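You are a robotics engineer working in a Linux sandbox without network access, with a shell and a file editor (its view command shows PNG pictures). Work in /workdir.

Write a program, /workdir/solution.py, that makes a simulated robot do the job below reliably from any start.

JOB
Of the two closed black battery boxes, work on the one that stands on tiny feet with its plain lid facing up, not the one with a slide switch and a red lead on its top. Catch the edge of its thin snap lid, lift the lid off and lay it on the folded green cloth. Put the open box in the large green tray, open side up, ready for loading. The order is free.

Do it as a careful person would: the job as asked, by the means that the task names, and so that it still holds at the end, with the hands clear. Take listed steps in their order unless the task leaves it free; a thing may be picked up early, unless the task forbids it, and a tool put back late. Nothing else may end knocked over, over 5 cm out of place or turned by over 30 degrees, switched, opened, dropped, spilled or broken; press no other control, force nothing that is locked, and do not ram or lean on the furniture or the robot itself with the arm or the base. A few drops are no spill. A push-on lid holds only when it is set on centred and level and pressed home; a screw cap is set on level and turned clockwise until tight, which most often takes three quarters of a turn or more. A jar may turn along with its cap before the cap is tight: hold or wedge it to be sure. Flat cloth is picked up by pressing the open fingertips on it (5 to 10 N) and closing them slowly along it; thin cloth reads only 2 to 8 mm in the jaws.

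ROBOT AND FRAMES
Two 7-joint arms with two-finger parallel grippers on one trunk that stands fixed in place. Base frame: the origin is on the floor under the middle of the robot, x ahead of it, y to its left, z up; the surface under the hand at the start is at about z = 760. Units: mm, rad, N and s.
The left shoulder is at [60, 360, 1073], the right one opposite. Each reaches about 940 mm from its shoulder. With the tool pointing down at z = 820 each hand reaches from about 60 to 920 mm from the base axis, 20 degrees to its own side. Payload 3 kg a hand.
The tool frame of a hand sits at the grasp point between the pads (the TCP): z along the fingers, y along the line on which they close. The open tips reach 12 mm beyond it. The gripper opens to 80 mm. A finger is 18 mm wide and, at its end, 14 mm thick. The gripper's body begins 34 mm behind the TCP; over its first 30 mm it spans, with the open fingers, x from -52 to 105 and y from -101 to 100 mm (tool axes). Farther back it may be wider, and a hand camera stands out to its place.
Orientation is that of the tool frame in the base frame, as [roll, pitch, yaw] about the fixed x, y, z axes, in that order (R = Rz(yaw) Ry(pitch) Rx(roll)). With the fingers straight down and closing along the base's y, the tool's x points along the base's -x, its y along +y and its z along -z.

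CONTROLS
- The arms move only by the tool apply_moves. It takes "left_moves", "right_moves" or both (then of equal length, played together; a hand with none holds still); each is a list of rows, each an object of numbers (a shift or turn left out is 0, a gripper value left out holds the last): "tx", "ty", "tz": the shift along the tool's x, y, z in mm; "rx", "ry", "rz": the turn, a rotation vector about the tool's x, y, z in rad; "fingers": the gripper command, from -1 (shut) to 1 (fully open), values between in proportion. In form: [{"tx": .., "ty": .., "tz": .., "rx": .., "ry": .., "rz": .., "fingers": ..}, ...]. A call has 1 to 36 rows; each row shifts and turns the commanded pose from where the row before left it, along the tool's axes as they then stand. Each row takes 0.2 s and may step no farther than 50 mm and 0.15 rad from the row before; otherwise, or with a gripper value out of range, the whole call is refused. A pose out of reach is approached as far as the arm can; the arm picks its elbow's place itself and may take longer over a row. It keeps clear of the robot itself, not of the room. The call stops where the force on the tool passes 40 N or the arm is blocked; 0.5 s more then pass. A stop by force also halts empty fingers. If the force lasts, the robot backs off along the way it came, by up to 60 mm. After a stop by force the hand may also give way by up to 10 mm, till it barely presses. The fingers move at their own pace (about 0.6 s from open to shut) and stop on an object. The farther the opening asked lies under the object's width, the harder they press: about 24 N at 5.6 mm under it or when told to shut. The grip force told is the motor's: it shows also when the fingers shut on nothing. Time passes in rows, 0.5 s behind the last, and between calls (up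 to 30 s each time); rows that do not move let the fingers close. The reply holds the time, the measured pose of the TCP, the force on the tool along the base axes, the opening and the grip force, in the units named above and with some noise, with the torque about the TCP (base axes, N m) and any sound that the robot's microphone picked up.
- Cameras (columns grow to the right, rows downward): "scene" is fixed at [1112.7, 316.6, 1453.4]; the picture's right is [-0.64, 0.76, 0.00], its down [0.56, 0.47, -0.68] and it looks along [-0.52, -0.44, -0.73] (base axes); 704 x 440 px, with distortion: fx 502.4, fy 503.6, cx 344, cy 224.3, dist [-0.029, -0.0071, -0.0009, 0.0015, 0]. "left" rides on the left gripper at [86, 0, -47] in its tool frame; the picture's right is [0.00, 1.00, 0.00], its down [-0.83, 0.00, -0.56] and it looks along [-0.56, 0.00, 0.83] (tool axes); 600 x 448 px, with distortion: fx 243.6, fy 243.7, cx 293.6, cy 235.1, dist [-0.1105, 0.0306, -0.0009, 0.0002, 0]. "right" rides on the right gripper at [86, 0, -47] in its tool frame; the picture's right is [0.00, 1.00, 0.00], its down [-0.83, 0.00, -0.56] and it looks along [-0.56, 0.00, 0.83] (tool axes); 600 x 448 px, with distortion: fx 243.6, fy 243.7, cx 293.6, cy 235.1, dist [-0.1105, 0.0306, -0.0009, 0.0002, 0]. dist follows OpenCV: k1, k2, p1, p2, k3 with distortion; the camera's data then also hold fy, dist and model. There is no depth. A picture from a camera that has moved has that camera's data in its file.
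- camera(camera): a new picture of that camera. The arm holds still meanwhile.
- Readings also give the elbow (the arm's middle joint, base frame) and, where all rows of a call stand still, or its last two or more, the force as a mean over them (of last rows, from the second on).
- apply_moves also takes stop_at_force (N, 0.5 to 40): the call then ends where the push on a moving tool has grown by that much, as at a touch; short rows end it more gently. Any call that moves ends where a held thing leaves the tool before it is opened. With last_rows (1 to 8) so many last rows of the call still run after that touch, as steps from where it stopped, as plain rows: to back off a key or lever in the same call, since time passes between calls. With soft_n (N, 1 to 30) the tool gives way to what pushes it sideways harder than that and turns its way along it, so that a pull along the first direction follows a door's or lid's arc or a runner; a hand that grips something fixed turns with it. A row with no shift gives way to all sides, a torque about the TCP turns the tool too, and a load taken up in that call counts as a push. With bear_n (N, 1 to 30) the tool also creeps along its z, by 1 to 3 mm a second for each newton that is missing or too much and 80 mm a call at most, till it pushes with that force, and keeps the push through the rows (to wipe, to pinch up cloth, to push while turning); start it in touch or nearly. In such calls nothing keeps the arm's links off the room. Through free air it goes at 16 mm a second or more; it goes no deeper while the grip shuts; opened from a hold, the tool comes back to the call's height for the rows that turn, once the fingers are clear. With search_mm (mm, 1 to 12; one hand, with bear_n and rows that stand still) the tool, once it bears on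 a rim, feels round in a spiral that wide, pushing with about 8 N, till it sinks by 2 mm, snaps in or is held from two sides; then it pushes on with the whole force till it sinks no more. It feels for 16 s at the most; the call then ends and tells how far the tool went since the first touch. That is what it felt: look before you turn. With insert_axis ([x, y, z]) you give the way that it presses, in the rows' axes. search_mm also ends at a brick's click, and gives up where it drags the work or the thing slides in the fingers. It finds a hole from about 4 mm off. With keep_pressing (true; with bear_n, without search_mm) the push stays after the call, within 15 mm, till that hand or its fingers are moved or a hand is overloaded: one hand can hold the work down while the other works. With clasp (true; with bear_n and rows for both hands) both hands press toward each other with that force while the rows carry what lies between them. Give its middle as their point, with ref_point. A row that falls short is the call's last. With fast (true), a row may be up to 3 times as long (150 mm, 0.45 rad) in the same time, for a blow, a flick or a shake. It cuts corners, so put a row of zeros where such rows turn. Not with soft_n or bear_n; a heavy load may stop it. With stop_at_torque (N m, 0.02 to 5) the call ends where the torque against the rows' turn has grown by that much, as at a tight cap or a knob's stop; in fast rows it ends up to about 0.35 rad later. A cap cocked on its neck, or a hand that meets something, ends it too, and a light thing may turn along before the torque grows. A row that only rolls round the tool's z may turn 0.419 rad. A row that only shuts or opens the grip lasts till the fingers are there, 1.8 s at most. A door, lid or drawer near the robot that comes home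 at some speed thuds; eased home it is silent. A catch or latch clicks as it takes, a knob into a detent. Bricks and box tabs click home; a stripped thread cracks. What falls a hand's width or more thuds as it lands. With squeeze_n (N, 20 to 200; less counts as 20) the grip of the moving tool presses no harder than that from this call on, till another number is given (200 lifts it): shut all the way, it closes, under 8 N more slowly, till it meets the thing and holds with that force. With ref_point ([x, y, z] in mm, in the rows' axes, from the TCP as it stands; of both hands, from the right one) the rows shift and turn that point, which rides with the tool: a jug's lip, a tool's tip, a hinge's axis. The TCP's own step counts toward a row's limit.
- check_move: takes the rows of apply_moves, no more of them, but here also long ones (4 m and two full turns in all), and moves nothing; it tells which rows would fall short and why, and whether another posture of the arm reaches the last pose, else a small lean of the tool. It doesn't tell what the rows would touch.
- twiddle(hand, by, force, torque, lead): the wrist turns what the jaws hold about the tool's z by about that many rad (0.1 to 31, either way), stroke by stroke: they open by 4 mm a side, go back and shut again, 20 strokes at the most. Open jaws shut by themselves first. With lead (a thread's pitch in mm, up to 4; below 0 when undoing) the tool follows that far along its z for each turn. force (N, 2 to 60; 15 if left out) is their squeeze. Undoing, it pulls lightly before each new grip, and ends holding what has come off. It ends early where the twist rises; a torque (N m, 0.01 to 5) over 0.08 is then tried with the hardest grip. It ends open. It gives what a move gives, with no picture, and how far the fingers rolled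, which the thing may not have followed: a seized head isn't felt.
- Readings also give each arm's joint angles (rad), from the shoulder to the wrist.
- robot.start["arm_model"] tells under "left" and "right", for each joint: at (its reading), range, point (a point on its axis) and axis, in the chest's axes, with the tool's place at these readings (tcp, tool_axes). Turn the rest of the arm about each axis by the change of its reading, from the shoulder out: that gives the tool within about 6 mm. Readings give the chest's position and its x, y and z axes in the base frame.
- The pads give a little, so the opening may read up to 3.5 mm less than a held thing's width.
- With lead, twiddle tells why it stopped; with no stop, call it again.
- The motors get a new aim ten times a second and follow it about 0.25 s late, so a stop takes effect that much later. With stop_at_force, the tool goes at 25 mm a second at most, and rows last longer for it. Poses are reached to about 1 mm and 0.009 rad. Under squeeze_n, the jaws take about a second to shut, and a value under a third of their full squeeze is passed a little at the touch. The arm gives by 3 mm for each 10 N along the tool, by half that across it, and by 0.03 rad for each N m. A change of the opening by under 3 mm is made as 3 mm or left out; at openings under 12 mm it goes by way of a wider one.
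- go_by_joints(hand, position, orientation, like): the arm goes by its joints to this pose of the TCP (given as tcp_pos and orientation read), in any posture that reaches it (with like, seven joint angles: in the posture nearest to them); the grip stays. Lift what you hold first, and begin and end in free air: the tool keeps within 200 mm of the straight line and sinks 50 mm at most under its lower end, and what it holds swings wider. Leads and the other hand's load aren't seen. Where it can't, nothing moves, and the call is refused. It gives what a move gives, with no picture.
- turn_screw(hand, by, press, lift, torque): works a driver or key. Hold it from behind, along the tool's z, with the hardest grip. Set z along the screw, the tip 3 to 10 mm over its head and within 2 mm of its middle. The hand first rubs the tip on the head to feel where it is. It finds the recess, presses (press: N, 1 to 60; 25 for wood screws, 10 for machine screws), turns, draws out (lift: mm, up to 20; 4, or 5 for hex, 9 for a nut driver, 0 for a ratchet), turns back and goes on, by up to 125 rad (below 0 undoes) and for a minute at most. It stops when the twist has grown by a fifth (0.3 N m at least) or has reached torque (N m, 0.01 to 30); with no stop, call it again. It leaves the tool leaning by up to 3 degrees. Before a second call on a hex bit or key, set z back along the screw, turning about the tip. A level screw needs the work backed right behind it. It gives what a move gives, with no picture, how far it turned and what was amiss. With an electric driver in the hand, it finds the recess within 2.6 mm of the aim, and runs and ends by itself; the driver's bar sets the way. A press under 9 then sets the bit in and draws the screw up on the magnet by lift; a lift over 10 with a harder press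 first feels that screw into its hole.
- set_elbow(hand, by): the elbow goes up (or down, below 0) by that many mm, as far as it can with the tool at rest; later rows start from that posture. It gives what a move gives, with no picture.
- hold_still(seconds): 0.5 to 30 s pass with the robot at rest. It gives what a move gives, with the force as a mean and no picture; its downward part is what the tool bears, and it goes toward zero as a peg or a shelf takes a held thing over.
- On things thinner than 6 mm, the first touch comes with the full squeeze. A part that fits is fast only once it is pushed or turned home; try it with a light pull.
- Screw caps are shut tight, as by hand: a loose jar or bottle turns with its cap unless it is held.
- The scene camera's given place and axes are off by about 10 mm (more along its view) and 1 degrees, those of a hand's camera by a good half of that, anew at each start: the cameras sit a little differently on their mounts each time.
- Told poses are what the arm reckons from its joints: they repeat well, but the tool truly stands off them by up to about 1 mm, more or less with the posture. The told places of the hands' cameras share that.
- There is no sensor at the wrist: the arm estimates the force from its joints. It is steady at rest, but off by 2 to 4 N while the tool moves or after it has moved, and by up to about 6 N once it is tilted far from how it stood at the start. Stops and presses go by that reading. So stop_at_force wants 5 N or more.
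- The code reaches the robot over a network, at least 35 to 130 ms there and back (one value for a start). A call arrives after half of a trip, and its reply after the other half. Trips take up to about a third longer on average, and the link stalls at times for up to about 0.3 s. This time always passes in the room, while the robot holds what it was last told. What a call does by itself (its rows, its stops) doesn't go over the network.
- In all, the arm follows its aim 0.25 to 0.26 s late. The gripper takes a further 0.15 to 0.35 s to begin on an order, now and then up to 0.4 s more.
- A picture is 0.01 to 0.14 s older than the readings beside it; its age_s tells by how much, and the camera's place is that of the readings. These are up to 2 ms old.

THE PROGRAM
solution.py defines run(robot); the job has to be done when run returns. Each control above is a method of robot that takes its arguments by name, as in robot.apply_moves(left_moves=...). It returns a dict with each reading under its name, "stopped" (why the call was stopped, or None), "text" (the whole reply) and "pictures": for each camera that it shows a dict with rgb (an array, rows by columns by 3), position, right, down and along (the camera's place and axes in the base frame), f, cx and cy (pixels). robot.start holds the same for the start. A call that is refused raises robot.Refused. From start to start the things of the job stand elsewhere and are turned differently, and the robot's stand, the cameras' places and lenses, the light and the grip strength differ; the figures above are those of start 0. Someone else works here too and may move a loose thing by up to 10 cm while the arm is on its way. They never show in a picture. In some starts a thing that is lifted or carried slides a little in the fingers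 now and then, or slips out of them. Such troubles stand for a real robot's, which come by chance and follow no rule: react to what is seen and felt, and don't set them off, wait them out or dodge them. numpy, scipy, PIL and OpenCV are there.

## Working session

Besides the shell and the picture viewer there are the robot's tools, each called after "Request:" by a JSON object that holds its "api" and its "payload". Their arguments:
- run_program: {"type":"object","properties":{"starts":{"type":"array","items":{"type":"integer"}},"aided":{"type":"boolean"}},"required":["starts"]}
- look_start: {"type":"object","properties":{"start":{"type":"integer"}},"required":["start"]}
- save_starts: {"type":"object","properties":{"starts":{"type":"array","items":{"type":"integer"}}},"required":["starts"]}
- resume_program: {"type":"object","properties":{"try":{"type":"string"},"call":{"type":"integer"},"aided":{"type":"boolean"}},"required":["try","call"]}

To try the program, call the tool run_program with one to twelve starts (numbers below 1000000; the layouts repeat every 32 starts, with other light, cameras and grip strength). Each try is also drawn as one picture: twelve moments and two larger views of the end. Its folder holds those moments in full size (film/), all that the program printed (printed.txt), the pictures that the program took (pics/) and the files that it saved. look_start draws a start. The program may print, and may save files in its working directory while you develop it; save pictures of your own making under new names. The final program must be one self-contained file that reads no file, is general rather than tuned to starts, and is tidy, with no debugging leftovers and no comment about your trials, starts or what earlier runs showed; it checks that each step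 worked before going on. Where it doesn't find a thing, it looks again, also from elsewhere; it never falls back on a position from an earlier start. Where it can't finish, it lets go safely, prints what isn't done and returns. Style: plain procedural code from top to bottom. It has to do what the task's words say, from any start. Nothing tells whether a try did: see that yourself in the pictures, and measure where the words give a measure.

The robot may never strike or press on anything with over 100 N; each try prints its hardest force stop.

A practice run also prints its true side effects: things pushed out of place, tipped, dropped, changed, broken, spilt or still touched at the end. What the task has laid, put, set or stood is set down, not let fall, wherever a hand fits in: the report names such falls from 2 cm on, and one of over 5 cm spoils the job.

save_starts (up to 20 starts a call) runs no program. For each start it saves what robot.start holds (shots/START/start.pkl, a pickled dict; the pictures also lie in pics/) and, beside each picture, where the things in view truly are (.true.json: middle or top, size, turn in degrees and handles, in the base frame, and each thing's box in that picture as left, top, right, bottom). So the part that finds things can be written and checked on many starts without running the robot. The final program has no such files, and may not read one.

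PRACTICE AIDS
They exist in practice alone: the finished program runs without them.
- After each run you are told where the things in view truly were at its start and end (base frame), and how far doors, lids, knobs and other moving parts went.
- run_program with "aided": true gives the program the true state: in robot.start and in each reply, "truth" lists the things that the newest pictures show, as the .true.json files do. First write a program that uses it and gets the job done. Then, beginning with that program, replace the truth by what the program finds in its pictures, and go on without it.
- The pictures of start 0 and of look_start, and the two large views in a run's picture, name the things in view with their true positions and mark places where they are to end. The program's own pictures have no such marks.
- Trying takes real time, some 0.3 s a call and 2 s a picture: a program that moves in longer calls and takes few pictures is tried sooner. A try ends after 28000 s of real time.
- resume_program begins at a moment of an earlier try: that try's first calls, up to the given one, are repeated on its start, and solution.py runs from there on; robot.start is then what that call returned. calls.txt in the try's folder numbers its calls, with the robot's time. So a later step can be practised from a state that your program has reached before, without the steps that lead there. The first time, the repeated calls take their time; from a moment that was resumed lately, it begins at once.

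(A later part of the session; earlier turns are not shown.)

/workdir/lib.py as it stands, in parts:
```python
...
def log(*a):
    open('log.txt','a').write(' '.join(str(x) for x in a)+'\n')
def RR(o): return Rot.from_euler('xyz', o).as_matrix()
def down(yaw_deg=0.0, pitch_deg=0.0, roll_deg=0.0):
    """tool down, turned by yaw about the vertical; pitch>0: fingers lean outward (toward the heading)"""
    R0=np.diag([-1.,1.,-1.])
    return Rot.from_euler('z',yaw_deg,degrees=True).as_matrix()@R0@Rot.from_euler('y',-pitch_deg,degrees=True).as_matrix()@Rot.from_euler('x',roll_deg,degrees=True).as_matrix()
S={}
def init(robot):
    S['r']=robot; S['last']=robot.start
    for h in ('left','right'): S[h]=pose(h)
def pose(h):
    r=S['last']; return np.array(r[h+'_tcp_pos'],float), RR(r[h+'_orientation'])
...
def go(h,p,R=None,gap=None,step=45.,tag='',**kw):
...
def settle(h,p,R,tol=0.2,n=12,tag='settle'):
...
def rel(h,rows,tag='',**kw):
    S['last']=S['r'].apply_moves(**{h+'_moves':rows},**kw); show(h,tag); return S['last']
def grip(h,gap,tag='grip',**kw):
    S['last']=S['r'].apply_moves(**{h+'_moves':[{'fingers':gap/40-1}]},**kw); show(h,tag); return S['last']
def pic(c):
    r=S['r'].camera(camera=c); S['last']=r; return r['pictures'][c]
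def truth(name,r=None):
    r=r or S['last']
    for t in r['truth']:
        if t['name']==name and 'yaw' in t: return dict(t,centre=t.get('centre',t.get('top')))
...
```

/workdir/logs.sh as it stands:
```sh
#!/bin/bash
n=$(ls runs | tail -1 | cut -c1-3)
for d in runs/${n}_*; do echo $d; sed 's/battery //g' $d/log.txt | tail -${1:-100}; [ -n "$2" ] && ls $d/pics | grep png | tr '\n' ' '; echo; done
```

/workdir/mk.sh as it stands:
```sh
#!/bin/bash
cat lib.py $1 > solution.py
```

```bash
cd /workdir; ./logs.sh 32 | sed 's/heard: //g; s/\.0,/,/g' | cut -c1-260
```

```text
runs/009_start22
sq 200 d 1.0: press[] z14 791.5 z0 791.6 f 3.5 got 1.1,1.1 roll -0.12 gap 31.9 [1.7, -0.8, -1.4] [][][][] box [765, 173, 779.0] 0 lid [765, 173, 789.0] 0
sq 200 d 1.5: press[] z14 791.0 z0 791.3 f 4.0 got 1.6,1.5 roll -0.09 gap 32.0 [0.1, 0, -1.5] [][][][] box [767, 171, 780.0] 0 lid [767, 171, 790.0] 0
sq 200 d 2.0: press[] z14 791.2 z0 791.5 f 4.6 got 2,1.8 roll -0.05 gap 31.9 [0, -0.3, -0.1] [pop][][][snap] box [769, 170, 770.0] 0 lid [769, 170, 790.0] 0
sq 200 d 2.5: press[] z14 792.5 z0 792.6 f 4.1 got 2.2,2.7 roll -0.05 gap 31.9 [0.2, -1, -1.9] [][][][] box [770, 170, 779.0] 0 lid [770, 170, 790.0] 0
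sq 200 d 3.0: press[] z14 792.3 z0 792.6 f 4.7 got 3.1,2.9 roll -0.05 gap 31.9 [0.5, -0.5, -1.7] [pop][][][] box [771, 170, 770.0] 0 lid [771, 170, 791.0] 0
sq 200 d 4.0: press[snap] z14 791.3 z0 791.4 f 4.1 got 3.9,3.9 roll -0.05 gap 32.2 [1.6, -1.2, -1.2] [][][][] box [771, 170, 780.0] 0 lid [771, 170, 790.0] 0
sq 200 d 6.0: press[] z14 791.2 z0 791.5 f 2.8 got 6.5,6.6 roll -0.05 gap 32.4 [0.7, -0.4, -2.5] [][][][] box [772, 169, 780.0] 0 lid [772, 169, 790.0] 0
sq 200 d 0.6: press[] z14 791.0 z0 791.3 f 4.3 got 1.1,1.4 roll -0.05 gap 31.9 [0.8, 0.4, -1.0] [][][][] box [772, 169, 780.0] 1 lid [772, 169, 790.0] 1
sq 20 d 1.0: press[] z14 791.2 z0 791.5 f 3.8 got 1,1.2 roll -0.05 gap 32.0 [-0.3, -0.7, -1.2] [][][][] box [770, 166, 780.0] 0 lid [770, 166, 790.0] 0
sq 20 d 1.5: press[] z14 791.4 z0 791.4 f 4.3 got 1.5,1.3 roll -0.05 gap 32.2 [1.7, -1.1, -1.3] [][][][] box [771, 165, 779.0] 0 lid [771, 165, 789.0] 0
sq 20 d 2.0: press[] z14 791.2 z0 791.4 f 4.0 got 2.1,2.2 roll -0.05 gap 32.6 [0.5, -0.3, -1.9] [][][][] box [773, 164, 779.0] 0 lid [773, 164, 789.0] 0
sq 20 d 2.5: press[] z14 791.3 z0 791.5 f 4.4 got 2.5,2.2 roll -0.05 gap 32.6 [0.8, -1.3, -1.9] [][][][] box [774, 163, 780.0] 0 lid [774, 163, 790.0] 0
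sq 20 d 3.0: press[] z14 791.3 z0 791.3 f 5.4 got 3.1,3.0 roll -0.05 gap 32.6 [1.2, 0.2, -1.4] [][][][] box [774, 161, 770.0] 1 lid [774, 161, 780.0] 1
sq 20 d 4: press[] z14 791.1 z0 791.3 f 4.8 got 4.2,3.7 roll -0.05 gap 32.6 [-0.4, 0.1, -2.0] [][][][] box [775, 161, 780.0] 0 lid [775, 161, 789.0] 0
```

```bash
cd /workdir
cat > e5.py <<'E'

def heard(r): return ' '.join(l for l in r['text'].split('\n') if 'heard' in l)
def run(robot):
    global show
    init(robot)
    show=lambda *a:None
    h='left'
    b=np.array(truth('footed battery box')['centre']); yaw=-4
    go(h,[b[0]-5,b[1],830],down(-4),gap=20)
    k=int(robot.start['left_tcp_pos'][0])
    if k==526: L=[(0,1.6),(0,1.8),(0,2.0),(0,2.2),(0,2.4),(0,2.6),(0,2.8),(0,3.0),(0,1.7),(0,1.9),(0,2.1),(0,2.3),(0,2.5),(0,2.7)]
    else: L=[(1,1.0),(1,1.4),(2,0.8),(2,1.3),(4,0.8),(4,1.3),(8,0.8),(8,1.3),(14,0.8),(14,1.3),(8,3),(14,3)]
    for roll,depth in L:
        pic(h); t=truth('footed battery box'); b=np.array(t['centre']); R=down(t['yaw']+90)
        go(h,[b[0]-3,b[1],798],R,gap=15)
        r=go(h,[b[0]-3,b[1],788],R,step=0.5,stop_at_force=5); zt=r[h+'_tcp_pos'][2]; hs=heard(r)
        r=rel(h,[{}]*8,bear_n=14); hs+=heard(r); z14=r[h+'_tcp_pos'][2]
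        r=rel(h,[{}]*8,bear_n=4); z0=r[h+'_tcp_pos'][2]; f=r[h+'_force'][2]
        S[h]=(pose(h)[0],R)
        R=down(t['yaw']+90,0,roll); a=np.radians(roll)
        go(h,[b[0]-3,b[1],803],R)
        grip(h,42)
        tip=np.array([b[0]-3,b[1],z0-12-depth-16.5*np.tan(a)])
        settle(h,tip-12*R[:,2],R,tol=0.1)
        p,Q=pose(h)
        r=grip(h,0); s1=heard(r); g=r[h+'_finger_gap']; f1=r[h+'_force']; gf=r[h+'_gripper_force']
        p1,Q=pose(h)
        d=[round(z0-12-(p1+12*Q[:,2]+s*16.5*Q[:,1])[2],2) for s in (-1,1)]
        c=S[h][0]
        r=go(h,c+[0,0,10],step=2); s2=heard(r)
        pic(h); tb=truth('footed battery box'); tl=truth('footed battery box lid')
        r=go(h,c,step=2); s3=heard(r)
        r=grip(h,42); s4=heard(r)
        go(h,c+[0,0,15])
        log(f'r{roll} d{depth}: [{hs}] zt {zt} z0 {z0} got {z0-p[2]:.1f} {d[0]} {d[1]} pitch {Q[2,0]*18:.2f} gap {g} {gf} [{s1}][{s2}][{s3}][{s4}] box',tb['centre'],tb['tilt'],'lid',tl['centre'],tl['tilt'])
E
./mk.sh e5.py
```

```text
(no output)
```

Request:
{"api": "run_program", "payload": {"starts": [18,19], "aided": true}}

```text
start 18: the program ran to its end; ended at 341 s after 307 calls; force stops 0; side effects: none; picture: runs/010_start18/film.png
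truly, at the start (base frame, mm): footed battery box middle [764.0, 173.0, 770.0], turned -94.0 degrees; folded cleaning cloth middle [583.0, -340.0, 770.0], turned 46.0 degrees; kit tray top [595.0, -110.0, 762.0], turned 166.0 degrees; kit tray middle [595.0, -110.0, 774.0], turned 166.0 degrees; purple nine volt battery middle [647.0, 266.0, 769.0], turned -89.0 degrees; alkaline battery middle [648.0, 289.0, 768.0], turned 3.0 degrees; alkaline battery middle [648.0, 303.0, 768.0], turned 3.0 degrees; red battery lead middle [665.0, 202.0, 771.0]; red jumper wire middle [615.0, 362.0, 762.0]; black battery lead middle [667.0, 204.0, 770.0]; red jumper wire middle [629.0, 364.0, 762.0]; barrel plug middle [650.0, 153.0, 766.0], turned 123.0 degrees; flat battery box middle [689.0, 227.0, 771.0], turned 86.0 degrees; flat battery box lid middle [689.0, 227.0, 762.0], turned 86.0 degrees; black jumper wire middle [620.0, 403.0, 762.0]; microphone board middle [697.0, 301.0, 766.0], turned -90.0 degrees
truly, at the end (base frame, mm): footed battery box middle [773.0, 171.0, 770.0], turned -94.0 degrees; folded cleaning cloth middle [583.0, -340.0, 770.0], turned 46.0 degrees; kit tray top [595.0, -110.0, 762.0], turned 166.0 degrees; footed battery box lid middle [773.0, 170.0, 781.0], turned -94.0 degrees; red battery lead middle [800.0, 166.0, 765.0]; black battery lead middle [804.0, 164.0, 765.0]; yellow button cap middle [781.0, 214.0, 773.0], slid to -0.0 (shut 0.0, open 0.0); push button middle [781.0, 214.0, 764.0], turned -5.0 degrees; yellow button cap middle [782.0, 228.0, 773.0], slid to -0.0 (shut 0.0, open 0.0); push button middle [782.0, 228.0, 764.0], turned -4.0 degrees; flat battery box switch middle [719.0, 231.0, 777.0], slid to -0.0 (shut -3.0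, open 0.0); nine volt holder middle [684.0, 175.0, 771.0], turned -99.0 degrees; red holder lead middle [696.0, 145.0, 764.0]; black holder lead middle [695.0, 144.0, 764.0]; table mat middle [752.0, 249.0, 761.0], turned -90.0 degrees; flat battery box middle [690.0, 227.0, 771.0], turned 86.0 degrees
truly, parts that move: yellow button cap slides from 0 (shut) to 0 (open) mm: -0 at the start, -0 to -0 on the way, -0 at the end; flat battery box switch slides from -3 (shut) to 0 (open) mm: -0 at the start, -0 to -0 on the way, -0 at the end

start 19: the program ran to its end; ended at 291 s after 242 calls; force stops 0; side effects: none; picture: runs/010_start19/film.png
truly, at the start (base frame, mm): footed battery box middle [764.0, 173.0, 770.0], turned -94.0 degrees; folded cleaning cloth middle [601.0, -326.0, 770.0], turned -61.0 degrees; kit tray top [575.0, -88.0, 763.0], turned 93.0 degrees; kit tray middle [575.0, -88.0, 775.0], turned 93.0 degrees; alkaline battery middle [648.0, 303.0, 768.0], turned 3.0 degrees; alkaline battery middle [648.0, 289.0, 768.0], turned 3.0 degrees; purple nine volt battery middle [647.0, 266.0, 769.0], turned -89.0 degrees; red jumper pin middle [616.0, 301.0, 763.0], turned -80.0 degrees; red jumper wire middle [615.0, 362.0, 762.0]; red jumper wire middle [629.0, 364.0, 762.0]; microphone board middle [697.0, 301.0, 766.0], turned -90.0 degrees; flat battery box middle [689.0, 227.0, 771.0], turned 86.0 degrees; red battery lead middle [665.0, 202.0, 771.0]; black battery lead middle [667.0, 204.0, 770.0]; digit display middle [727.0, 301.0, 767.0], turned -93.0 degrees; digit display middle [726.0, 284.0, 767.0], turned -89.0 degrees
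truly, at the end (base frame, mm): footed battery box middle [766.0, 128.0, 771.0], turned -92.0 degrees; folded cleaning cloth middle [601.0, -326.0, 770.0], turned -61.0 degrees; kit tray top [575.0, -88.0, 763.0], turned 93.0 degrees; footed battery box lid middle [767.0, 128.0, 781.0], turned -92.0 degrees; red battery lead middle [795.0, 130.0, 765.0]; black battery lead middle [799.0, 129.0, 765.0]; red holder lead middle [696.0, 145.0, 764.0]; black holder lead middle [695.0, 144.0, 764.0]; nine volt holder middle [684.0, 175.0, 771.0], turned -99.0 degrees; yellow button cap middle [781.0, 214.0, 773.0], slid to -0.0 (shut 0.0, open 0.0); flat box plug middle [680.0, 144.0, 763.0], turned -121.0 degrees; push button middle [781.0, 214.0, 764.0], turned -5.0 degrees; yellow button cap middle [782.0, 228.0, 773.0], slid to -0.0 (shut 0.0, open 0.0); sensor bag middle [854.0, 169.0, 764.0], turned -88.0 degrees; push button middle [782.0, 228.0, 764.0], turned -4.0 degrees; flat battery box middle [690.0, 227.0, 771.0], turned 86.0 degrees
truly, parts that move: yellow button cap slides from 0 (shut) to 0 (open) mm: -0 at the start, -0 to -0 on the way, -0 at the end; flat battery box switch slides from -3 (shut) to 0 (open) mm: -0 at the start, -0 to -0 on the way, -0 at the end
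```

```bash
cd /workdir; ./logs.sh 32 | sed 's/heard: //g; s/\.0,/,/g' | cut -c1-260
```

```text
runs/010_start18
r0 d1.6: [] zt 792.6 z0 792.4 got 1.7 1.83 1.77 pitch 0.00 gap 31.9 22.2 [][][][] box [766, 173, 779.0] 0 lid [766, 173, 789.0] 0
r0 d1.8: [] zt 792.7 z0 792.5 got 1.9 1.93 1.87 pitch 0.00 gap 31.9 21.8 [pop][][][] box [767, 172, 770.0] 0 lid [767, 172, 790.0] 1
r0 d2.0: [snap] zt 793.8 z0 792.7 got 1.9 1.93 1.87 pitch -0.04 gap 31.9 22.2 [][][][] box [767, 172, 781.0] 0 lid [767, 172, 790.0] 0
r0 d2.2: [] zt 792.7 z0 792.6 got 2.2 2.13 2.07 pitch -0.02 gap 31.9 22.0 [pop][][][] box [768, 172, 770.0] 0 lid [768, 172, 790.0] 0
r0 d2.4: [snap] zt 793.8 z0 792.4 got 2.4 2.43 2.37 pitch -0.07 gap 32.3 22.5 [][][][] box [769, 172, 780.0] 0 lid [769, 172, 790.0] 0
r0 d2.6: [] zt 792.6 z0 792.6 got 2.6 2.51 2.49 pitch -0.05 gap 32.3 21.4 [][][][] box [769, 172, 780.0] 0 lid [769, 172, 790.0] 0
r0 d2.8: [] zt 792.7 z0 792.4 got 3.2 3.09 3.11 pitch -0.07 gap 32.3 21.9 [][][][] box [769, 171, 780.0] 0 lid [769, 171, 789.0] 0
r0 d3.0: [] zt 792.6 z0 792.5 got 3.0 2.99 3.01 pitch -0.05 gap 32.3 22.1 [][][][] box [770, 171, 780.0] 0 lid [770, 171, 790.0] 0
r0 d1.7: [] zt 792.7 z0 792.4 got 0.7 1.41 1.39 pitch -0.07 gap 31.9 21.7 [][][][] box [770, 171, 780.0] 0 lid [770, 171, 790.0] 0
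r0 d1.9: [] zt 792.7 z0 792.5 got 1.8 2.09 2.11 pitch -0.09 gap 31.9 22.3 [][][][] box [771, 171, 780.0] 0 lid [771, 170, 790.0] 0
r0 d2.1: [] zt 792.6 z0 792.4 got 1.9 1.67 1.73 pitch -0.09 gap 31.9 22.1 [][][][] box [771, 169, 779.0] 0 lid [771, 169, 789.0] 0
r0 d2.3: [] zt 792.7 z0 792.7 got 2.3 1.56 1.44 pitch -0.04 gap 31.9 22.1 [pop][][][snap] box [772, 170, 770.0] 0 lid [772, 170, 790.0] 0
r0 d2.5: [] zt 793.7 z0 793.7 got 2.4 2.59 2.41 pitch -0.04 gap 32.1 22.2 [][][][] box [772, 170, 780.0] 0 lid [772, 170, 791.0] 0
r0 d2.7: [] zt 793.6 z0 793.5 got 2.7 2.78 2.62 pitch -0.04 gap 31.9 21.9 [pop][][][] box [773, 171, 770.0] 0 lid [773, 170, 790.0] 0

runs/010_start19
r1 d1.0: [] zt 792.6 z0 792.6 got 1.2 0.91 1.49 pitch 0.04 gap 31.9 37.9 [][][][] box [765, 173, 780.0] 1 lid [765, 173, 790.0] 1
r1 d1.4: [] zt 792.5 z0 792.3 got 1.6 1.07 1.72 pitch -0.00 gap 31.9 38.1 [][][][] box [764, 172, 780.0] 0 lid [764, 172, 789.0] 0
r2 d0.8: [] zt 792.7 z0 792.3 got 1.3 0.71 1.88 pitch -0.04 gap 31.9 37.9 [pop][][][snap] box [765, 171, 770.0] 0 lid [765, 172, 790.0] 1
r2 d1.3: [] zt 793.8 z0 793.6 got 1.8 1.19 2.4 pitch 0.05 gap 31.9 38.7 [][][][] box [765, 171, 780.0] 0 lid [766, 171, 791.0] 0
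r4 d0.8: [] zt 793.8 z0 793.7 got 1.9 0.72 3.02 pitch -0.02 gap 31.5 37.4 [pop][][][] box [766, 170, 770.0] 0 lid [766, 170, 792.0] 2
r4 d1.3: [snap] zt 793.7 z0 792.3 got 2.4 1.58 3.77 pitch -0.04 gap 31.5 37.9 [pop][][][] box [766, 170, 779.0] 0 lid [766, 170, 789.0] 0
r8 d0.8: [snap] zt 793.7 z0 793.6 got 2.9 0.59 5.18 pitch -0.02 gap 31.9 38.0 [][][][] box [766, 168, 782.0] 9 lid [766, 169, 793.0] 8
r8 d1.3: [] zt 793.8 z0 793.5 got 3.7 1.35 6.01 pitch 0.05 gap 32.3 37.8 [][][][] box [766, 167, 780.0] 0 lid [766, 166, 790.0] 0
r14 d0.8: [] zt 793.5 z0 793.6 got 4.8 -0.97 7.05 pitch -0.09 gap 0.0 28.5 [][][][] box [767, 142, 771.0] 5 lid [768, 143, 782.0] 5
r14 d1.3: [] zt 794.7 z0 794.4 got 5.7 1.45 9.44 pitch 0.02 gap 32.7 37.7 [][][][] box [766, 128, 781.0] 5 lid [766, 129, 792.0] 5
r8 d3: [] zt 794.6 z0 793.9 got 5.5 3.02 7.55 pitch 0.00 gap 32.3 37.7 [][][][] box [766, 128, 781.0] 4 lid [766, 128, 792.0] 4
r14 d3: [] zt 794.7 z0 793.6 got 7.4 2.95 10.94 pitch 0.00 gap 33.4 38.0 [][][][] box [766, 128, 780.0] 3 lid [766, 128, 791.0] 2
```

```bash
cd /workdir
cat > motion.py <<'E'
import cv2
import numpy as np
from scipy.optimize import least_squares
from scipy.spatial.transform import Rotation

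TABLE_Z = 760.0
TIP = 12.0
TOOL_DOWN = np.diag([-1.0, 1.0, -1.0])
SHOULDER = {"left": np.array([60.0, 360.0, 1073.0]), "right": np.array([60.0, -360.0, 1073.0])}
YAW_MIDDLE = {"left": np.radians(-67), "right": np.radians(67)}

now = {}
mount = {}


def wrap(angle, period=2 * np.pi):
    return (angle + period / 2) % period - period / 2


def heading(yaw):
    return np.array([np.cos(yaw), np.sin(yaw), 0.0])


def axes(yaw, pitch=0.0, roll=0.0):
    """Tool axes. The camera looks toward yaw; a negative pitch raises it over the fingers."""
    lean = Rotation.from_euler("YX", [-pitch, roll]).as_matrix()
    return Rotation.from_euler("z", yaw).as_matrix() @ TOOL_DOWN @ lean


def bearing(hand, point):
    return np.arctan2(point[1] - SHOULDER[hand][1], point[0] - SHOULDER[hand][0])


def wrist_yaw(hand, point, yaw):
    """The same yaw, counted inside the range that the wrist can roll through."""
    middle = bearing(hand, point) + YAW_MIDDLE[hand]
    return middle + wrap(yaw - middle)


def tool(hand):
    """Measured place and (yaw, pitch, roll) of a hand."""
    place = np.array(now[hand + "_tcp_pos"], float)
    roll, pitch, yaw = now[hand + "_orientation"]
    return place, np.array([wrist_yaw(hand, place, yaw + np.pi), pitch, wrap(roll + np.pi)])


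def play(robot, hand, rows, **options):
    """Plays rows on one hand and tells whether they ran to their end."""
    now["sounds"] = ""
    for first in range(0, len(rows), 36):
        now.update(robot.apply_moves(**{hand + "_moves": rows[first:first + 36]}, **options))
        now["sounds"] += " ".join(line for line in now["text"].splitlines() if line.startswith("heard"))
        if now["stopped"]:
            return False
    return True


def move(robot, hand, place, turn=None, gap=None, step=40.0, **options):
    """Goes in a straight line to a place and a turn (yaw, pitch, roll)."""
    start, start_turn = tool(hand)
    place = np.asarray(place, float)
    turn = start_turn if turn is None else np.array([wrist_yaw(hand, place, turn[0]), *turn[1:], 0.0][:3])
    count = int(max(np.linalg.norm(place - start) / step, np.abs(turn - start_turn).sum() / 0.14)) + 1
    rows, before = [], axes(*start_turn)
    for i in range(1, count + 1):
        after = axes(*(start_turn + (turn - start_turn) * i / count))
        values = [*(before.T @ (place - start) / count), *Rotation.from_matrix(before.T @ after).as_rotvec()]
        rows.append(dict(zip(("tx", "ty", "tz", "rx", "ry", "rz"), map(float, values))))
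        before = after
    if gap is not None:
        rows[0]["fingers"] = gap / 40.0 - 1.0
    return play(robot, hand, rows, **options)


def fingers(robot, hand, gap):
    play(robot, hand, [{"fingers": gap / 40.0 - 1.0}])
    return now[hand + "_finger_gap"]


def view_place(target, distance, turn):
    """Where the TCP has to be for the hand's camera to look at target from that distance."""
    return np.asarray(target, float) - axes(*turn) @ (np.array([86.0, 0, -47]) + distance * np.array([-0.56, 0, 0.83]))
E
python3 - <<'E'
from motion import *
from lib import down,RR
for y,p,r in [(0.3,0.4,0.1),(-3,-0.4,0.05)]:
    R=axes(y,p,r); print(np.abs(R-down(*np.degrees([y,p,r]))).max(), Rotation.from_matrix(R).as_euler('xyz'))
E
cat > dbg.py <<'E'


import pickle as _pk
_run = run
_recs = []
def log(*a):
    open('log.txt', 'a').write(' '.join(str(x) for x in a) + '\n')
class _Spy:
    def __init__(s, r):
        s.r = r; s.start = r.start; s.Refused = r.Refused; s.n = 0
    def __getattr__(s, name):
        def f(**kw):
            out = getattr(s.r, name)(**kw)
            if name != 'check_move': s.n += 1
            import sys
            fr = sys._getframe(1); who = []
            while fr and fr.f_code.co_name != 'run':
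                if fr.f_code.co_name not in ('play', 'move'): who.append(fr.f_code.co_name)
                fr = fr.f_back
            who = '/'.join(who[::-1])
            if name == 'camera':
                c = kw['camera']; p = out['pictures'][c]
                k = len(_recs)
                tr = [t for t in out.get('truth', []) if any(w in t['name'] for w in ('footed', 'cloth', 'kit tray', 'flat battery box'))]
                _recs.append(dict(call=s.n, cam=c, who=who, truth=tr, pic={a: b for a, b in p.items() if a != 'rgb'}, jpg=cv2.imencode('.png', p['rgb'])[1],
                                  read={a: b for a, b in out.items() if a not in ('pictures', 'truth', 'text')}))
                _pk.dump(_recs[-1], open(f'rec{k:03d}.pkl', 'wb'))
                log(s.n, 'PIC', k, c[0], who, *[(t['name'][15:], [int(v) for v in t['centre']], int(t['yaw']), t['tilt']) for t in tr if 'footed battery' in t['name']])
            elif name == 'apply_moves':
                h = 'left' if 'left_moves' in kw else 'right'
                log(s.n, h[0], who, out['clock'], out[h + '_tcp_pos'], out[h + '_orientation'], out[h + '_force'], 'g', out[h + '_finger_gap'],
                    (out['stopped'] or '').split('):')[-1][:45], *[l for l in out['text'].split('\n') if l.startswith('heard')])
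            return out
        return f
def run(robot):
    import builtins
    globals()['print'] = lambda *a: (builtins.print(*a), log('PRINT', *a))
    _run(_Spy(robot))
E
cat > aided.py <<'E'

known = {}
def snap(robot, hand):
    r = robot.camera(camera=hand); now.update(r)
    for t in r['truth']:
        if 'yaw' in t: known[t['name']] = dict(t, centre=np.array(t.get('centre', t.get('top'))))
def view(robot, hand, target, dist, yaw, pitch, gap=None):
    turn = np.radians([yaw, pitch])
    move(robot, hand, view_place([*target[:2], 760], dist, turn), turn, gap=gap); snap(robot, hand)
def settle(robot, hand, place, turn):
    move(robot, hand, place, turn, step=3)
    for i in range(10):
        p, t = tool(hand)
        if abs(p[2] - place[2]) < 0.11: break
        move(robot, hand, p + 0.7 * (place - p), t + 0.5 * (np.array([wrist_yaw(hand, p, turn[0]), 0, 0]) - t))
def run(robot):
    now.update(robot.start)
    B, LID = 'footed battery box', 'footed battery box lid'
    for yaw, pitch in [(0, 0), (-90, -20), (-180, -10)]: view(robot, 'left', (700, 180), 260, yaw, pitch)
    for yaw, pitch in [(-40, -10), (30, -30), (110, -15)]: view(robot, 'right', (620, -180), 280, yaw, pitch)
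    view(robot, 'right', (620, -380), 300, 0, -15)
    view(robot, 'left', (780, 120), 230, -180, -34)
    h = 'left'
    for attempt in range(3):
        view(robot, h, known[B]['centre'], 150, -184, -34)
        b = known[B]['centre']; yaw = wrap(np.radians(known[B]['yaw'] + 90), np.pi)
        if known[B]['tilt'] > 8:
            view(robot, h, b, 150, -130, -20); view(robot, h, b, 150, -220, -20); view(robot, h, b, 170, -180, 0); return
        turn = (yaw - np.pi, np.radians(-25)); g = b - 10 * heading(yaw) + [0, 0, 11]
        move(robot, h, g + [0, 0, 32], turn, gap=42); snap(robot, h)
        if np.linalg.norm(known[B]['centre'] - b) > 3: continue
        move(robot, h, g, turn, step=8, stop_at_force=8)
        fingers(robot, h, 0); snap(robot, h)
        tc = known['kit tray']['centre']
        t2 = (np.radians(-30) - np.pi, np.radians(-25)); g2 = np.array([tc[0], tc[1], 822]) - 10 * heading(np.radians(-30))
        ok = move(robot, h, [*g[:2], 822], turn, step=10); snap(robot, h)
        ok = ok and move(robot, h, [g[0] - 20, g[1] - 110, 822], (yaw - np.pi - 0.2, np.radians(-25)), step=20); snap(robot, h)
        ok = ok and move(robot, h, g2, t2, step=20); snap(robot, h)
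        if not ok or now[h + '_finger_gap'] < 25:
            move(robot, h, tool(h)[0] + [0, 0, 60], gap=80); snap(robot, h); continue
        tc = known['kit tray']['centre']; g2 = np.array([tc[0], tc[1], 822]) - 10 * heading(np.radians(-30))
        move(robot, h, g2, t2, step=20)
        move(robot, h, [*g2[:2], 792], t2, step=8)
        move(robot, h, [*g2[:2], 776], t2, step=2, stop_at_force=5); snap(robot, h)
        fingers(robot, h, 44)
        move(robot, h, [*g2[:2], 850], t2, step=20); snap(robot, h)
        break
    move(robot, h, [550, 250, 950], (-np.pi, 0))
    h = 'right'
    view(robot, h, known[B]['centre'], 220, 0, -15)
    depth = 2.1
    for attempt in range(8):
        b = known[B]['centre']; yaw = wrap(np.radians(known[B]['yaw'] + 90), np.pi); turn = (yaw, 0)
        if attempt == 0:
            move(robot, h, [*b[:2], 850], turn, gap=44); snap(robot, h)
            b = known[B]['centre']
            move(robot, h, [*b[:2], 802], turn, gap=15)
            move(robot, h, [*b[:2], 788], turn, step=0.6, stop_at_force=5)
            play(robot, h, [{}] * 8, bear_n=12); play(robot, h, [{}] * 8, bear_n=4)
            z0 = tool(h)[0][2]
            move(robot, h, [*b[:2], z0 + 6], turn); fingers(robot, h, 42)
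        settle(robot, h, np.array([*b[:2], z0 - depth]), turn)
        z = tool(h)[0][2]
        gap = fingers(robot, h, 0); pop = 'pop' in now['sounds']
        log('TRY', attempt, 'z0', z0, 'depth', round(z0 - z, 2), round(z0 - tool(h)[0][2], 2), 'gap', gap, now[h + '_gripper_force'], pop)
        if pop:
            move(robot, h, [*b[:2], 816], turn, step=5); snap(robot, h)
            if known[B]['centre'][2] < 776: break
            move(robot, h, [*b[:2], z], turn, step=5); depth = 0.5
        else:
            depth += 0.2 if gap < 32.05 else -0.25
        fingers(robot, h, 40); snap(robot, h)
    c = known['folded cleaning cloth']['centre']
    move(robot, h, [*c[:2], 816], turn, step=20); snap(robot, h)
    c = known['folded cleaning cloth']['centre']
    move(robot, h, [*c[:2], 816], turn, step=20)
    move(robot, h, [*c[:2], 775], turn, step=1.5, stop_at_force=5); snap(robot, h)
    fingers(robot, h, 42)
    move(robot, h, [*c[:2], 850], turn, step=20); snap(robot, h)
    view(robot, h, c, 200, 0, -30)
    view(robot, h, known[B]['centre'], 200, 0, -30)
E
cat motion.py aided.py dbg.py > solution.py
```

```text
1.3877787807814457e-17 [-3.04159265  0.4        -2.84159265]
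3.3306690738754696e-16 [-3.09159265 -0.4         0.14159265]
```

Request:
{"api": "run_program", "payload": {"starts": [0,1,2,3,5,6], "aided": true}}

```text
start 0: the program ran to its end; ended at 82 s after 63 calls; force stops 0; side effects: none; picture: runs/011_start0/film.png
truly, at the start (base frame, mm): footed battery box middle [864.0, 123.0, 770.0], turned -94.0 degrees; folded cleaning cloth middle [658.0, -371.0, 770.0], turned -149.0 degrees; kit tray top [716.0, -119.0, 762.0], turned 2.0 degrees; purple nine volt battery middle [747.0, 216.0, 769.0], turned -89.0 degrees; alkaline battery middle [748.0, 239.0, 768.0], turned 3.0 degrees; alkaline battery middle [748.0, 253.0, 768.0], turned 3.0 degrees; red battery lead middle [765.0, 152.0, 771.0]; black battery lead middle [767.0, 154.0, 770.0]; red jumper wire middle [715.0, 312.0, 762.0]; kit tray middle [716.0, -119.0, 774.0], turned 2.0 degrees; red jumper wire middle [729.0, 314.0, 762.0]; barrel plug middle [750.0, 103.0, 766.0], turned 123.0 degrees; flat battery box middle [789.0, 177.0, 771.0], turned 86.0 degrees; blue jumper pin middle [751.0, 312.0, 763.0], turned -77.0 degrees; flat battery box lid middle [789.0, 177.0, 762.0], turned 86.0 degrees; microphone board middle [797.0, 250.0, 766.0], turned -90.0 degrees
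truly, at the end (base frame, mm): footed battery box middle [716.0, -120.0, 771.0], turned -117.0 degrees; folded cleaning cloth middle [658.0, -371.0, 770.0], turned -149.0 degrees; kit tray top [716.0, -119.0, 762.0], turned 2.0 degrees; kit tray middle [716.0, -119.0, 774.0], turned 2.0 degrees; red battery lead middle [785.0, -97.0, 779.0]; black battery lead middle [787.0, -96.0, 776.0]; red button cap middle [873.0, -273.0, 773.0], slid to -0.0 (shut 0.0, open 0.0); push button middle [873.0, -273.0, 765.0], turned -78.0 degrees; green button cap middle [881.0, -293.0, 773.0], slid to -0.0 (shut 0.0, open 0.0); push button middle [881.0, -293.0, 765.0], turned -40.0 degrees; blue button cap middle [903.0, -278.0, 773.0], slid to -0.0 (shut 0.0, open 0.0); footed battery box lid middle [658.0, -373.0, 781.0], turned -120.0 degrees; push button middle [903.0, -278.0, 765.0], turned -115.0 degrees; buttons tray middle [890.0, -300.0, 767.0], turned -90.0 degrees; worn grey nine volt battery middle [921.0, -130.0, 768.0], turned -76.0 degrees; white button cap middle [898.0, -325.0, 773.0], slid to -0.0 (shut 0.0, open 0.0)
truly, parts that move: yellow button cap slides from 0 (shut) to 0 (open) mm: -0 at the start, -0 to -0 on the way, -0 at the end; flat battery box switch slides from -3 (shut) to 0 (open) mm: -0 at the start, -0 to -0 on the way, -0 at the end; red button cap slides from 0 (shut) to 0 (open) mm: -0 at the start, -0 to -0 on the way, -0 at the end; green button cap slides from 0 (shut) to 0 (open) mm: -0 at the start, -0 to -0 on the way, -0 at the end; propeller turns from 0 (shut) to 360 (open) degrees: 0 at the start, 0 to 0 on the way, 0 at the end; blue button cap slides from 0 (shut) to 0 (open) mm: -0 at the start, -0 to -0 on the way, -0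 at the end; white button cap slides from 0 (shut) to 0 (open) mm: -0 at the start, -0 to -0 on the way, -0 at the end

start 1: the program ran to its end; ended at 105 s after 89 calls; force stops 0; side effects: none; picture: runs/011_start1/film.png
truly, at the start (base frame, mm): footed battery box middle [814.0, 123.0, 770.0], turned -94.0 degrees; folded cleaning cloth middle [651.0, -384.0, 770.0], turned 9.0 degrees; kit tray top [688.0, -105.0, 763.0], turned -3.0 degrees; red jumper pin middle [652.0, 277.0, 763.0], turned 162.0 degrees; red jumper wire middle [665.0, 312.0, 762.0]; red jumper pin middle [666.0, 251.0, 763.0], turned -80.0 degrees; red jumper wire middle [679.0, 314.0, 762.0]; black jumper wire middle [670.0, 353.0, 762.0]; alkaline battery middle [698.0, 253.0, 768.0], turned 3.0 degrees; alkaline battery middle [698.0, 239.0, 768.0], turned 3.0 degrees; orange jumper wire middle [686.0, 354.0, 762.0]; purple nine volt battery middle [697.0, 216.0, 769.0], turned -89.0 degrees; green jumper wire middle [692.0, 358.0, 762.0]; white jumper wire middle [698.0, 353.0, 762.0]; blue jumper wire middle [705.0, 358.0, 762.0]; yellow jumper wire middle [711.0, 348.0, 762.0]
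truly, at the end (base frame, mm): footed battery box middle [689.0, -104.0, 771.0], turned -117.0 degrees; folded cleaning cloth middle [651.0, -384.0, 770.0], turned 9.0 degrees; kit tray top [688.0, -105.0, 763.0], turned -3.0 degrees; red battery lead middle [752.0, -88.0, 780.0]; black battery lead middle [755.0, -87.0, 778.0]; kit tray middle [688.0, -105.0, 775.0], turned -3.0 degrees; footed box plug middle [761.0, -25.0, 766.0], turned 77.0 degrees; worn grey nine volt battery middle [871.0, -130.0, 768.0], turned -76.0 degrees; red button cap middle [823.0, -273.0, 773.0], slid to -0.0 (shut 0.0, open 0.0); red jumper pin middle [652.0, 277.0, 763.0], turned 162.0 degrees; green button cap middle [831.0, -293.0, 773.0], slid to -0.0 (shut 0.0, open 0.0); red jumper pin middle [666.0, 251.0, 763.0], turned -80.0 degrees; blue button cap middle [853.0, -278.0, 773.0], slid to -0.0 (shut 0.0, open 0.0); push button middle [831.0, -293.0, 765.0], turned -40.0 degrees; push button middle [853.0, -278.0, 765.0], turned -115.0 degrees; red jumper wire middle [665.0, 312.0, 762.0]
truly, parts that move: yellow button cap slides from 0 (shut) to 0 (open) mm: -0 at the start, -0 to -0 on the way, -0 at the end; flat battery box switch slides from -3 (shut) to 0 (open) mm: -0 at the start, -0 to -0 on the way, -0 at the end; red button cap slides from 0 (shut) to 0 (open) mm: -0 at the start, -0 to -0 on the way, -0 at the end; propeller turns from 0 (shut) to 360 (open) degrees: 0 at the start, 0 to 0 on the way, 0 at the end; green button cap slides from 0 (shut) to 0 (open) mm: -0 at the start, -0 to -0 on the way, -0 at the end; white button cap slides from 0 (shut) to 0 (open) mm: -0 at the start, -0 to -0 on the way, -0 at the end; blue button cap slides from 0 (shut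) to 0 (open) mm: -0 at the start, -0 to -0 on the way, -0 at the end

start 2: the program ran to its end; ended at 87 s after 73 calls; force stops 0; side effects: none; picture: runs/011_start2/film.png
truly, at the start (base frame, mm): footed battery box middle [814.0, 123.0, 770.0], turned -94.0 degrees; folded cleaning cloth middle [627.0, -398.0, 770.0], turned 166.0 degrees; kit tray top [583.0, -140.0, 763.0], turned -90.0 degrees; purple nine volt battery middle [697.0, 216.0, 769.0], turned -89.0 degrees; alkaline battery middle [698.0, 239.0, 768.0], turned 3.0 degrees; alkaline battery middle [698.0, 253.0, 768.0], turned 3.0 degrees; red jumper wire middle [665.0, 312.0, 762.0]; red jumper wire middle [679.0, 314.0, 762.0]; red battery lead middle [715.0, 152.0, 771.0]; black battery lead middle [717.0, 154.0, 770.0]; black jumper wire middle [670.0, 353.0, 762.0]; orange jumper wire middle [686.0, 354.0, 762.0]; microphone board middle [747.0, 251.0, 766.0], turned -90.0 degrees; green jumper wire middle [692.0, 358.0, 762.0]; white jumper wire middle [698.0, 353.0, 762.0]; flat battery box middle [739.0, 177.0, 771.0], turned 86.0 degrees
truly, at the end (base frame, mm): footed battery box middle [584.0, -140.0, 771.0], turned -119.0 degrees; folded cleaning cloth middle [627.0, -398.0, 770.0], turned 166.0 degrees; kit tray top [583.0, -140.0, 763.0], turned -90.0 degrees; red battery lead middle [641.0, -143.0, 777.0]; black battery lead middle [644.0, -146.0, 776.0]; kit tray middle [583.0, -140.0, 775.0], turned -90.0 degrees; red button cap middle [823.0, -273.0, 773.0], slid to -0.0 (shut 0.0, open 0.0); red battery lead middle [715.0, 152.0, 771.0]; black battery lead middle [717.0, 154.0, 770.0]; worn grey nine volt battery middle [871.0,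 -130.0, 768.0], turned -76.0 degrees; microphone board middle [747.0, 251.0, 766.0], turned -90.0 degrees; footed battery box lid middle [627.0, -398.0, 781.0], turned -121.0 degrees; barrel plug middle [700.0, 103.0, 766.0], turned 107.0 degrees; green button cap middle [831.0, -293.0, 773.0], slid to -0.0 (shut 0.0, open 0.0); flat box plug middle [729.0, 94.0, 763.0], turned -121.0 degrees; flat battery box middle [739.0, 177.0, 771.0], turned 86.0 degrees
truly, parts that move: yellow button cap slides from 0 (shut) to 0 (open) mm: -0 at the start, -0 to -0 on the way, -0 at the end; flat battery box switch slides from -3 (shut) to 0 (open) mm: -0 at the start, -0 to -0 on the way, -0 at the end; propeller turns from 0 (shut) to 360 (open) degrees: 0 at the start, 0 to 0 on the way, 0 at the end; red button cap slides from 0 (shut) to 0 (open) mm: -0 at the start, -0 to -0 on the way, -0 at the end; green button cap slides from 0 (shut) to 0 (open) mm: -0 at the start, -0 to -0 on the way, -0 at the end; white button cap slides from 0 (shut) to 0 (open) mm: -0 at the start, -0 to -0 on the way, -0 at the end

start 3: the program ran to its end; ended at 145 s after 139 calls; force stops 0; side effects: cloth was pushed out of place; kit tray was pushed out of place; picture: runs/011_start3/film.png
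truly, at the start (base frame, mm): footed battery box middle [814.0, 123.0, 770.0], turned -94.0 degrees; folded cleaning cloth middle [614.0, -336.0, 770.0], turned -121.0 degrees; kit tray top [651.0, -131.0, 762.0], turned -176.0 degrees; kit tray middle [651.0, -131.0, 774.0], turned -176.0 degrees; purple nine volt battery middle [697.0, 216.0, 769.0], turned -89.0 degrees; alkaline battery middle [698.0, 239.0, 768.0], turned 3.0 degrees; red battery lead middle [715.0, 152.0, 771.0]; black battery lead middle [717.0, 154.0, 770.0]; alkaline battery middle [698.0, 253.0, 768.0], turned 3.0 degrees; barrel plug middle [700.0, 103.0, 766.0], turned 123.0 degrees; red button cap middle [823.0, -273.0, 773.0], slid to -0.0 (shut 0.0, open 0.0); push button middle [823.0, -273.0, 765.0], turned -78.0 degrees; red jumper wire middle [665.0, 312.0, 762.0]; green button cap middle [831.0, -293.0, 773.0], slid to -0.0 (shut 0.0, open 0.0); propeller middle [508.0, -566.0, 804.0], turned to 0.0 degrees (shut 0.0, open 360.0); red jumper wire middle [679.0, 314.0, 762.0]
truly, at the end (base frame, mm): footed battery box middle [643.0, -329.0, 771.0], turned -102.0 degrees; folded cleaning cloth middle [616.0, -429.0, 770.0], turned -109.0 degrees; kit tray top [664.0, -289.0, 762.0], turned 161.0 degrees; red battery lead middle [724.0, -323.0, 774.0]; footed battery box lid middle [681.0, -303.0, 763.0], turned -130.0 degrees; kit tray middle [664.0, -289.0, 774.0], turned 161.0 degrees; black battery lead middle [726.0, -328.0, 768.0]; footed box plug middle [751.0, -342.0, 765.0], turned -26.0 degrees; red button cap middle [823.0, -273.0, 773.0], slid to -0.0 (shut 0.0, open 0.0); green button cap middle [831.0, -293.0, 773.0], slid to -0.0 (shut 0.0, open 0.0); push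 button middle [823.0, -273.0, 765.0], turned -78.0 degrees; push button middle [831.0, -293.0, 765.0], turned -40.0 degrees; white button cap middle [848.0, -325.0, 773.0], slid to -0.0 (shut 0.0, open 0.0); buttons tray middle [840.0, -300.0, 767.0], turned -90.0 degrees; blue button cap middle [853.0, -278.0, 773.0], slid to -0.0 (shut 0.0, open 0.0); push button middle [853.0, -278.0, 765.0], turned -115.0 degrees
truly, parts that move: red button cap slides from 0 (shut) to 0 (open) mm: -0 at the start, -0 to -0 on the way, -0 at the end; green button cap slides from 0 (shut) to 0 (open) mm: -0 at the start, -0 to -0 on the way, -0 at the end; propeller turns from 0 (shut) to 360 (open) degrees: 0 at the start, 0 to 0 on the way, 0 at the end; yellow button cap slides from 0 (shut) to 0 (open) mm: -0 at the start, -0 to -0 on the way, -0 at the end; blue button cap slides from 0 (shut) to 0 (open) mm: -0 at the start, -0 to -0 on the way, -0 at the end; white button cap slides from 0 (shut) to 0 (open) mm: -0 at the start, -0 to -0 on the way, -0 at the end

start 5: the program ran to its end; ended at 86 s after 70 calls; force stops 0; side effects: none; picture: runs/011_start5/film.png
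truly, at the start (base frame, mm): footed battery box middle [864.0, 123.0, 770.0], turned -94.0 degrees; folded cleaning cloth middle [704.0, -371.0, 770.0], turned -55.0 degrees; kit tray top [660.0, -160.0, 762.0], turned -171.0 degrees; purple nine volt battery middle [747.0, 216.0, 769.0], turned -89.0 degrees; kit tray middle [660.0, -160.0, 774.0], turned -171.0 degrees; alkaline battery middle [748.0, 239.0, 768.0], turned 3.0 degrees; red battery lead middle [765.0, 152.0, 771.0]; black battery lead middle [767.0, 154.0, 770.0]; alkaline battery middle [748.0, 253.0, 768.0], turned 3.0 degrees; barrel plug middle [750.0, 103.0, 766.0], turned 123.0 degrees; red jumper wire middle [715.0, 312.0, 762.0]; red jumper wire middle [729.0, 314.0, 762.0]; flat battery box lid middle [789.0, 177.0, 762.0], turned 86.0 degrees; flat battery box middle [789.0, 177.0, 771.0], turned 86.0 degrees; nine volt holder middle [784.0, 125.0, 771.0], turned -99.0 degrees; black jumper wire middle [720.0, 353.0, 762.0]
truly, at the end (base frame, mm): footed battery box middle [662.0, -159.0, 771.0], turned -120.0 degrees; folded cleaning cloth middle [704.0, -371.0, 770.0], turned -55.0 degrees; kit tray top [658.0, -161.0, 762.0], turned -171.0 degrees; red battery lead middle [733.0, -159.0, 781.0]; black battery lead middle [737.0, -158.0, 779.0]; kit tray middle [658.0, -161.0, 774.0], turned -171.0 degrees; red button cap middle [873.0, -273.0, 773.0], slid to -0.0 (shut 0.0, open 0.0); footed battery box lid middle [704.0, -371.0, 781.0], turned -120.0 degrees; worn grey nine volt battery middle [921.0, -130.0, 768.0], turned -76.0 degrees; green button cap middle [881.0, -293.0, 773.0], slid to -0.0 (shut 0.0, open 0.0); blue button cap middle [903.0, -278.0, 773.0], slid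 to -0.0 (shut 0.0, open 0.0); red jumper wire middle [715.0, 312.0, 762.0]; buttons tray middle [890.0, -300.0, 767.0], turned -90.0 degrees; red jumper wire middle [729.0, 314.0, 762.0]; alkaline battery middle [748.0, 253.0, 768.0], turned 3.0 degrees; purple nine volt battery middle [747.0, 216.0, 769.0], turned -89.0 degrees
truly, parts that move: yellow button cap slides from 0 (shut) to 0 (open) mm: -0 at the start, -0 to -0 on the way, -0 at the end; propeller turns from 0 (shut) to 360 (open) degrees: 0 at the start, 0 to 0 on the way, 0 at the end; red button cap slides from 0 (shut) to 0 (open) mm: -0 at the start, -0 to -0 on the way, -0 at the end; green button cap slides from 0 (shut) to 0 (open) mm: -0 at the start, -0 to -0 on the way, -0 at the end; blue button cap slides from 0 (shut) to 0 (open) mm: -0 at the start, -0 to -0 on the way, -0 at the end; white button cap slides from 0 (shut) to 0 (open) mm: -0 at the start, -0 to -0 on the way, -0 at the end

start 6: the program ran to its end; ended at 85 s after 63 calls; force stops 0; side effects: none; picture: runs/011_start6/film.png
truly, at the start (base frame, mm): footed battery box middle [864.0, 173.0, 770.0], turned -94.0 degrees; folded cleaning cloth middle [633.0, -305.0, 770.0], turned 68.0 degrees; kit tray top [709.0, -86.0, 762.0], turned 166.0 degrees; kit tray middle [709.0, -86.0, 774.0], turned 166.0 degrees; propeller middle [558.0, -516.0, 804.0], turned to 0.0 degrees (shut 0.0, open 360.0); motor module middle [550.0, -510.0, 780.0], turned -90.0 degrees; red button cap middle [873.0, -223.0, 773.0], slid to -0.0 (shut 0.0, open 0.0)
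truly, at the end (base frame, mm): footed battery box middle [710.0, -86.0, 771.0], turned -120.0 degrees; folded cleaning cloth middle [633.0, -305.0, 770.0], turned 68.0 degrees; kit tray top [709.0, -87.0, 762.0], turned 166.0 degrees; kit tray middle [709.0, -87.0, 774.0], turned 166.0 degrees; red battery lead middle [762.0, -75.0, 779.0]; black battery lead middle [766.0, -73.0, 777.0]; red button cap middle [873.0, -223.0, 773.0], slid to -0.0 (shut 0.0, open 0.0); push button middle [873.0, -223.0, 765.0], turned -78.0 degrees; footed battery box lid middle [634.0, -305.0, 781.0], turned -120.0 degrees; green button cap middle [881.0, -243.0, 773.0], slid to -0.0 (shut 0.0, open 0.0); push button middle [881.0, -243.0, 765.0], turned -40.0 degrees; blue button cap middle [903.0, -228.0, 773.0], slid to -0.0 (shut 0.0, open 0.0); buttons tray middle [890.0, -250.0, 767.0], turned -90.0 degrees; push button middle [903.0, -228.0, 765.0], turned -115.0 degrees; worn grey nine volt battery middle [921.0, -80.0, 768.0], turned -76.0 degrees; white button cap middle [898.0, -275.0, 773.0], slid to -0.0 (shut 0.0, open 0.0)
truly, parts that move: propeller turns from 0 (shut) to 360 (open) degrees: 0 at the start, 0 to 0 on the way, 0 at the end; red button cap slides from 0 (shut) to 0 (open) mm: -0 at the start, -0 to -0 on the way, -0 at the end; yellow button cap slides from 0 (shut) to 0 (open) mm: -0 at the start, -0 to -0 on the way, -0 at the end; green button cap slides from 0 (shut) to 0 (open) mm: -0 at the start, -0 to -0 on the way, -0 at the end; blue button cap slides from 0 (shut) to 0 (open) mm: -0 at the start, -0 to -0 on the way, -0 at the end; white button cap slides from 0 (shut) to 0 (open) mm: -0 at the start, -0 to -0 on the way, -0 at the end
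```

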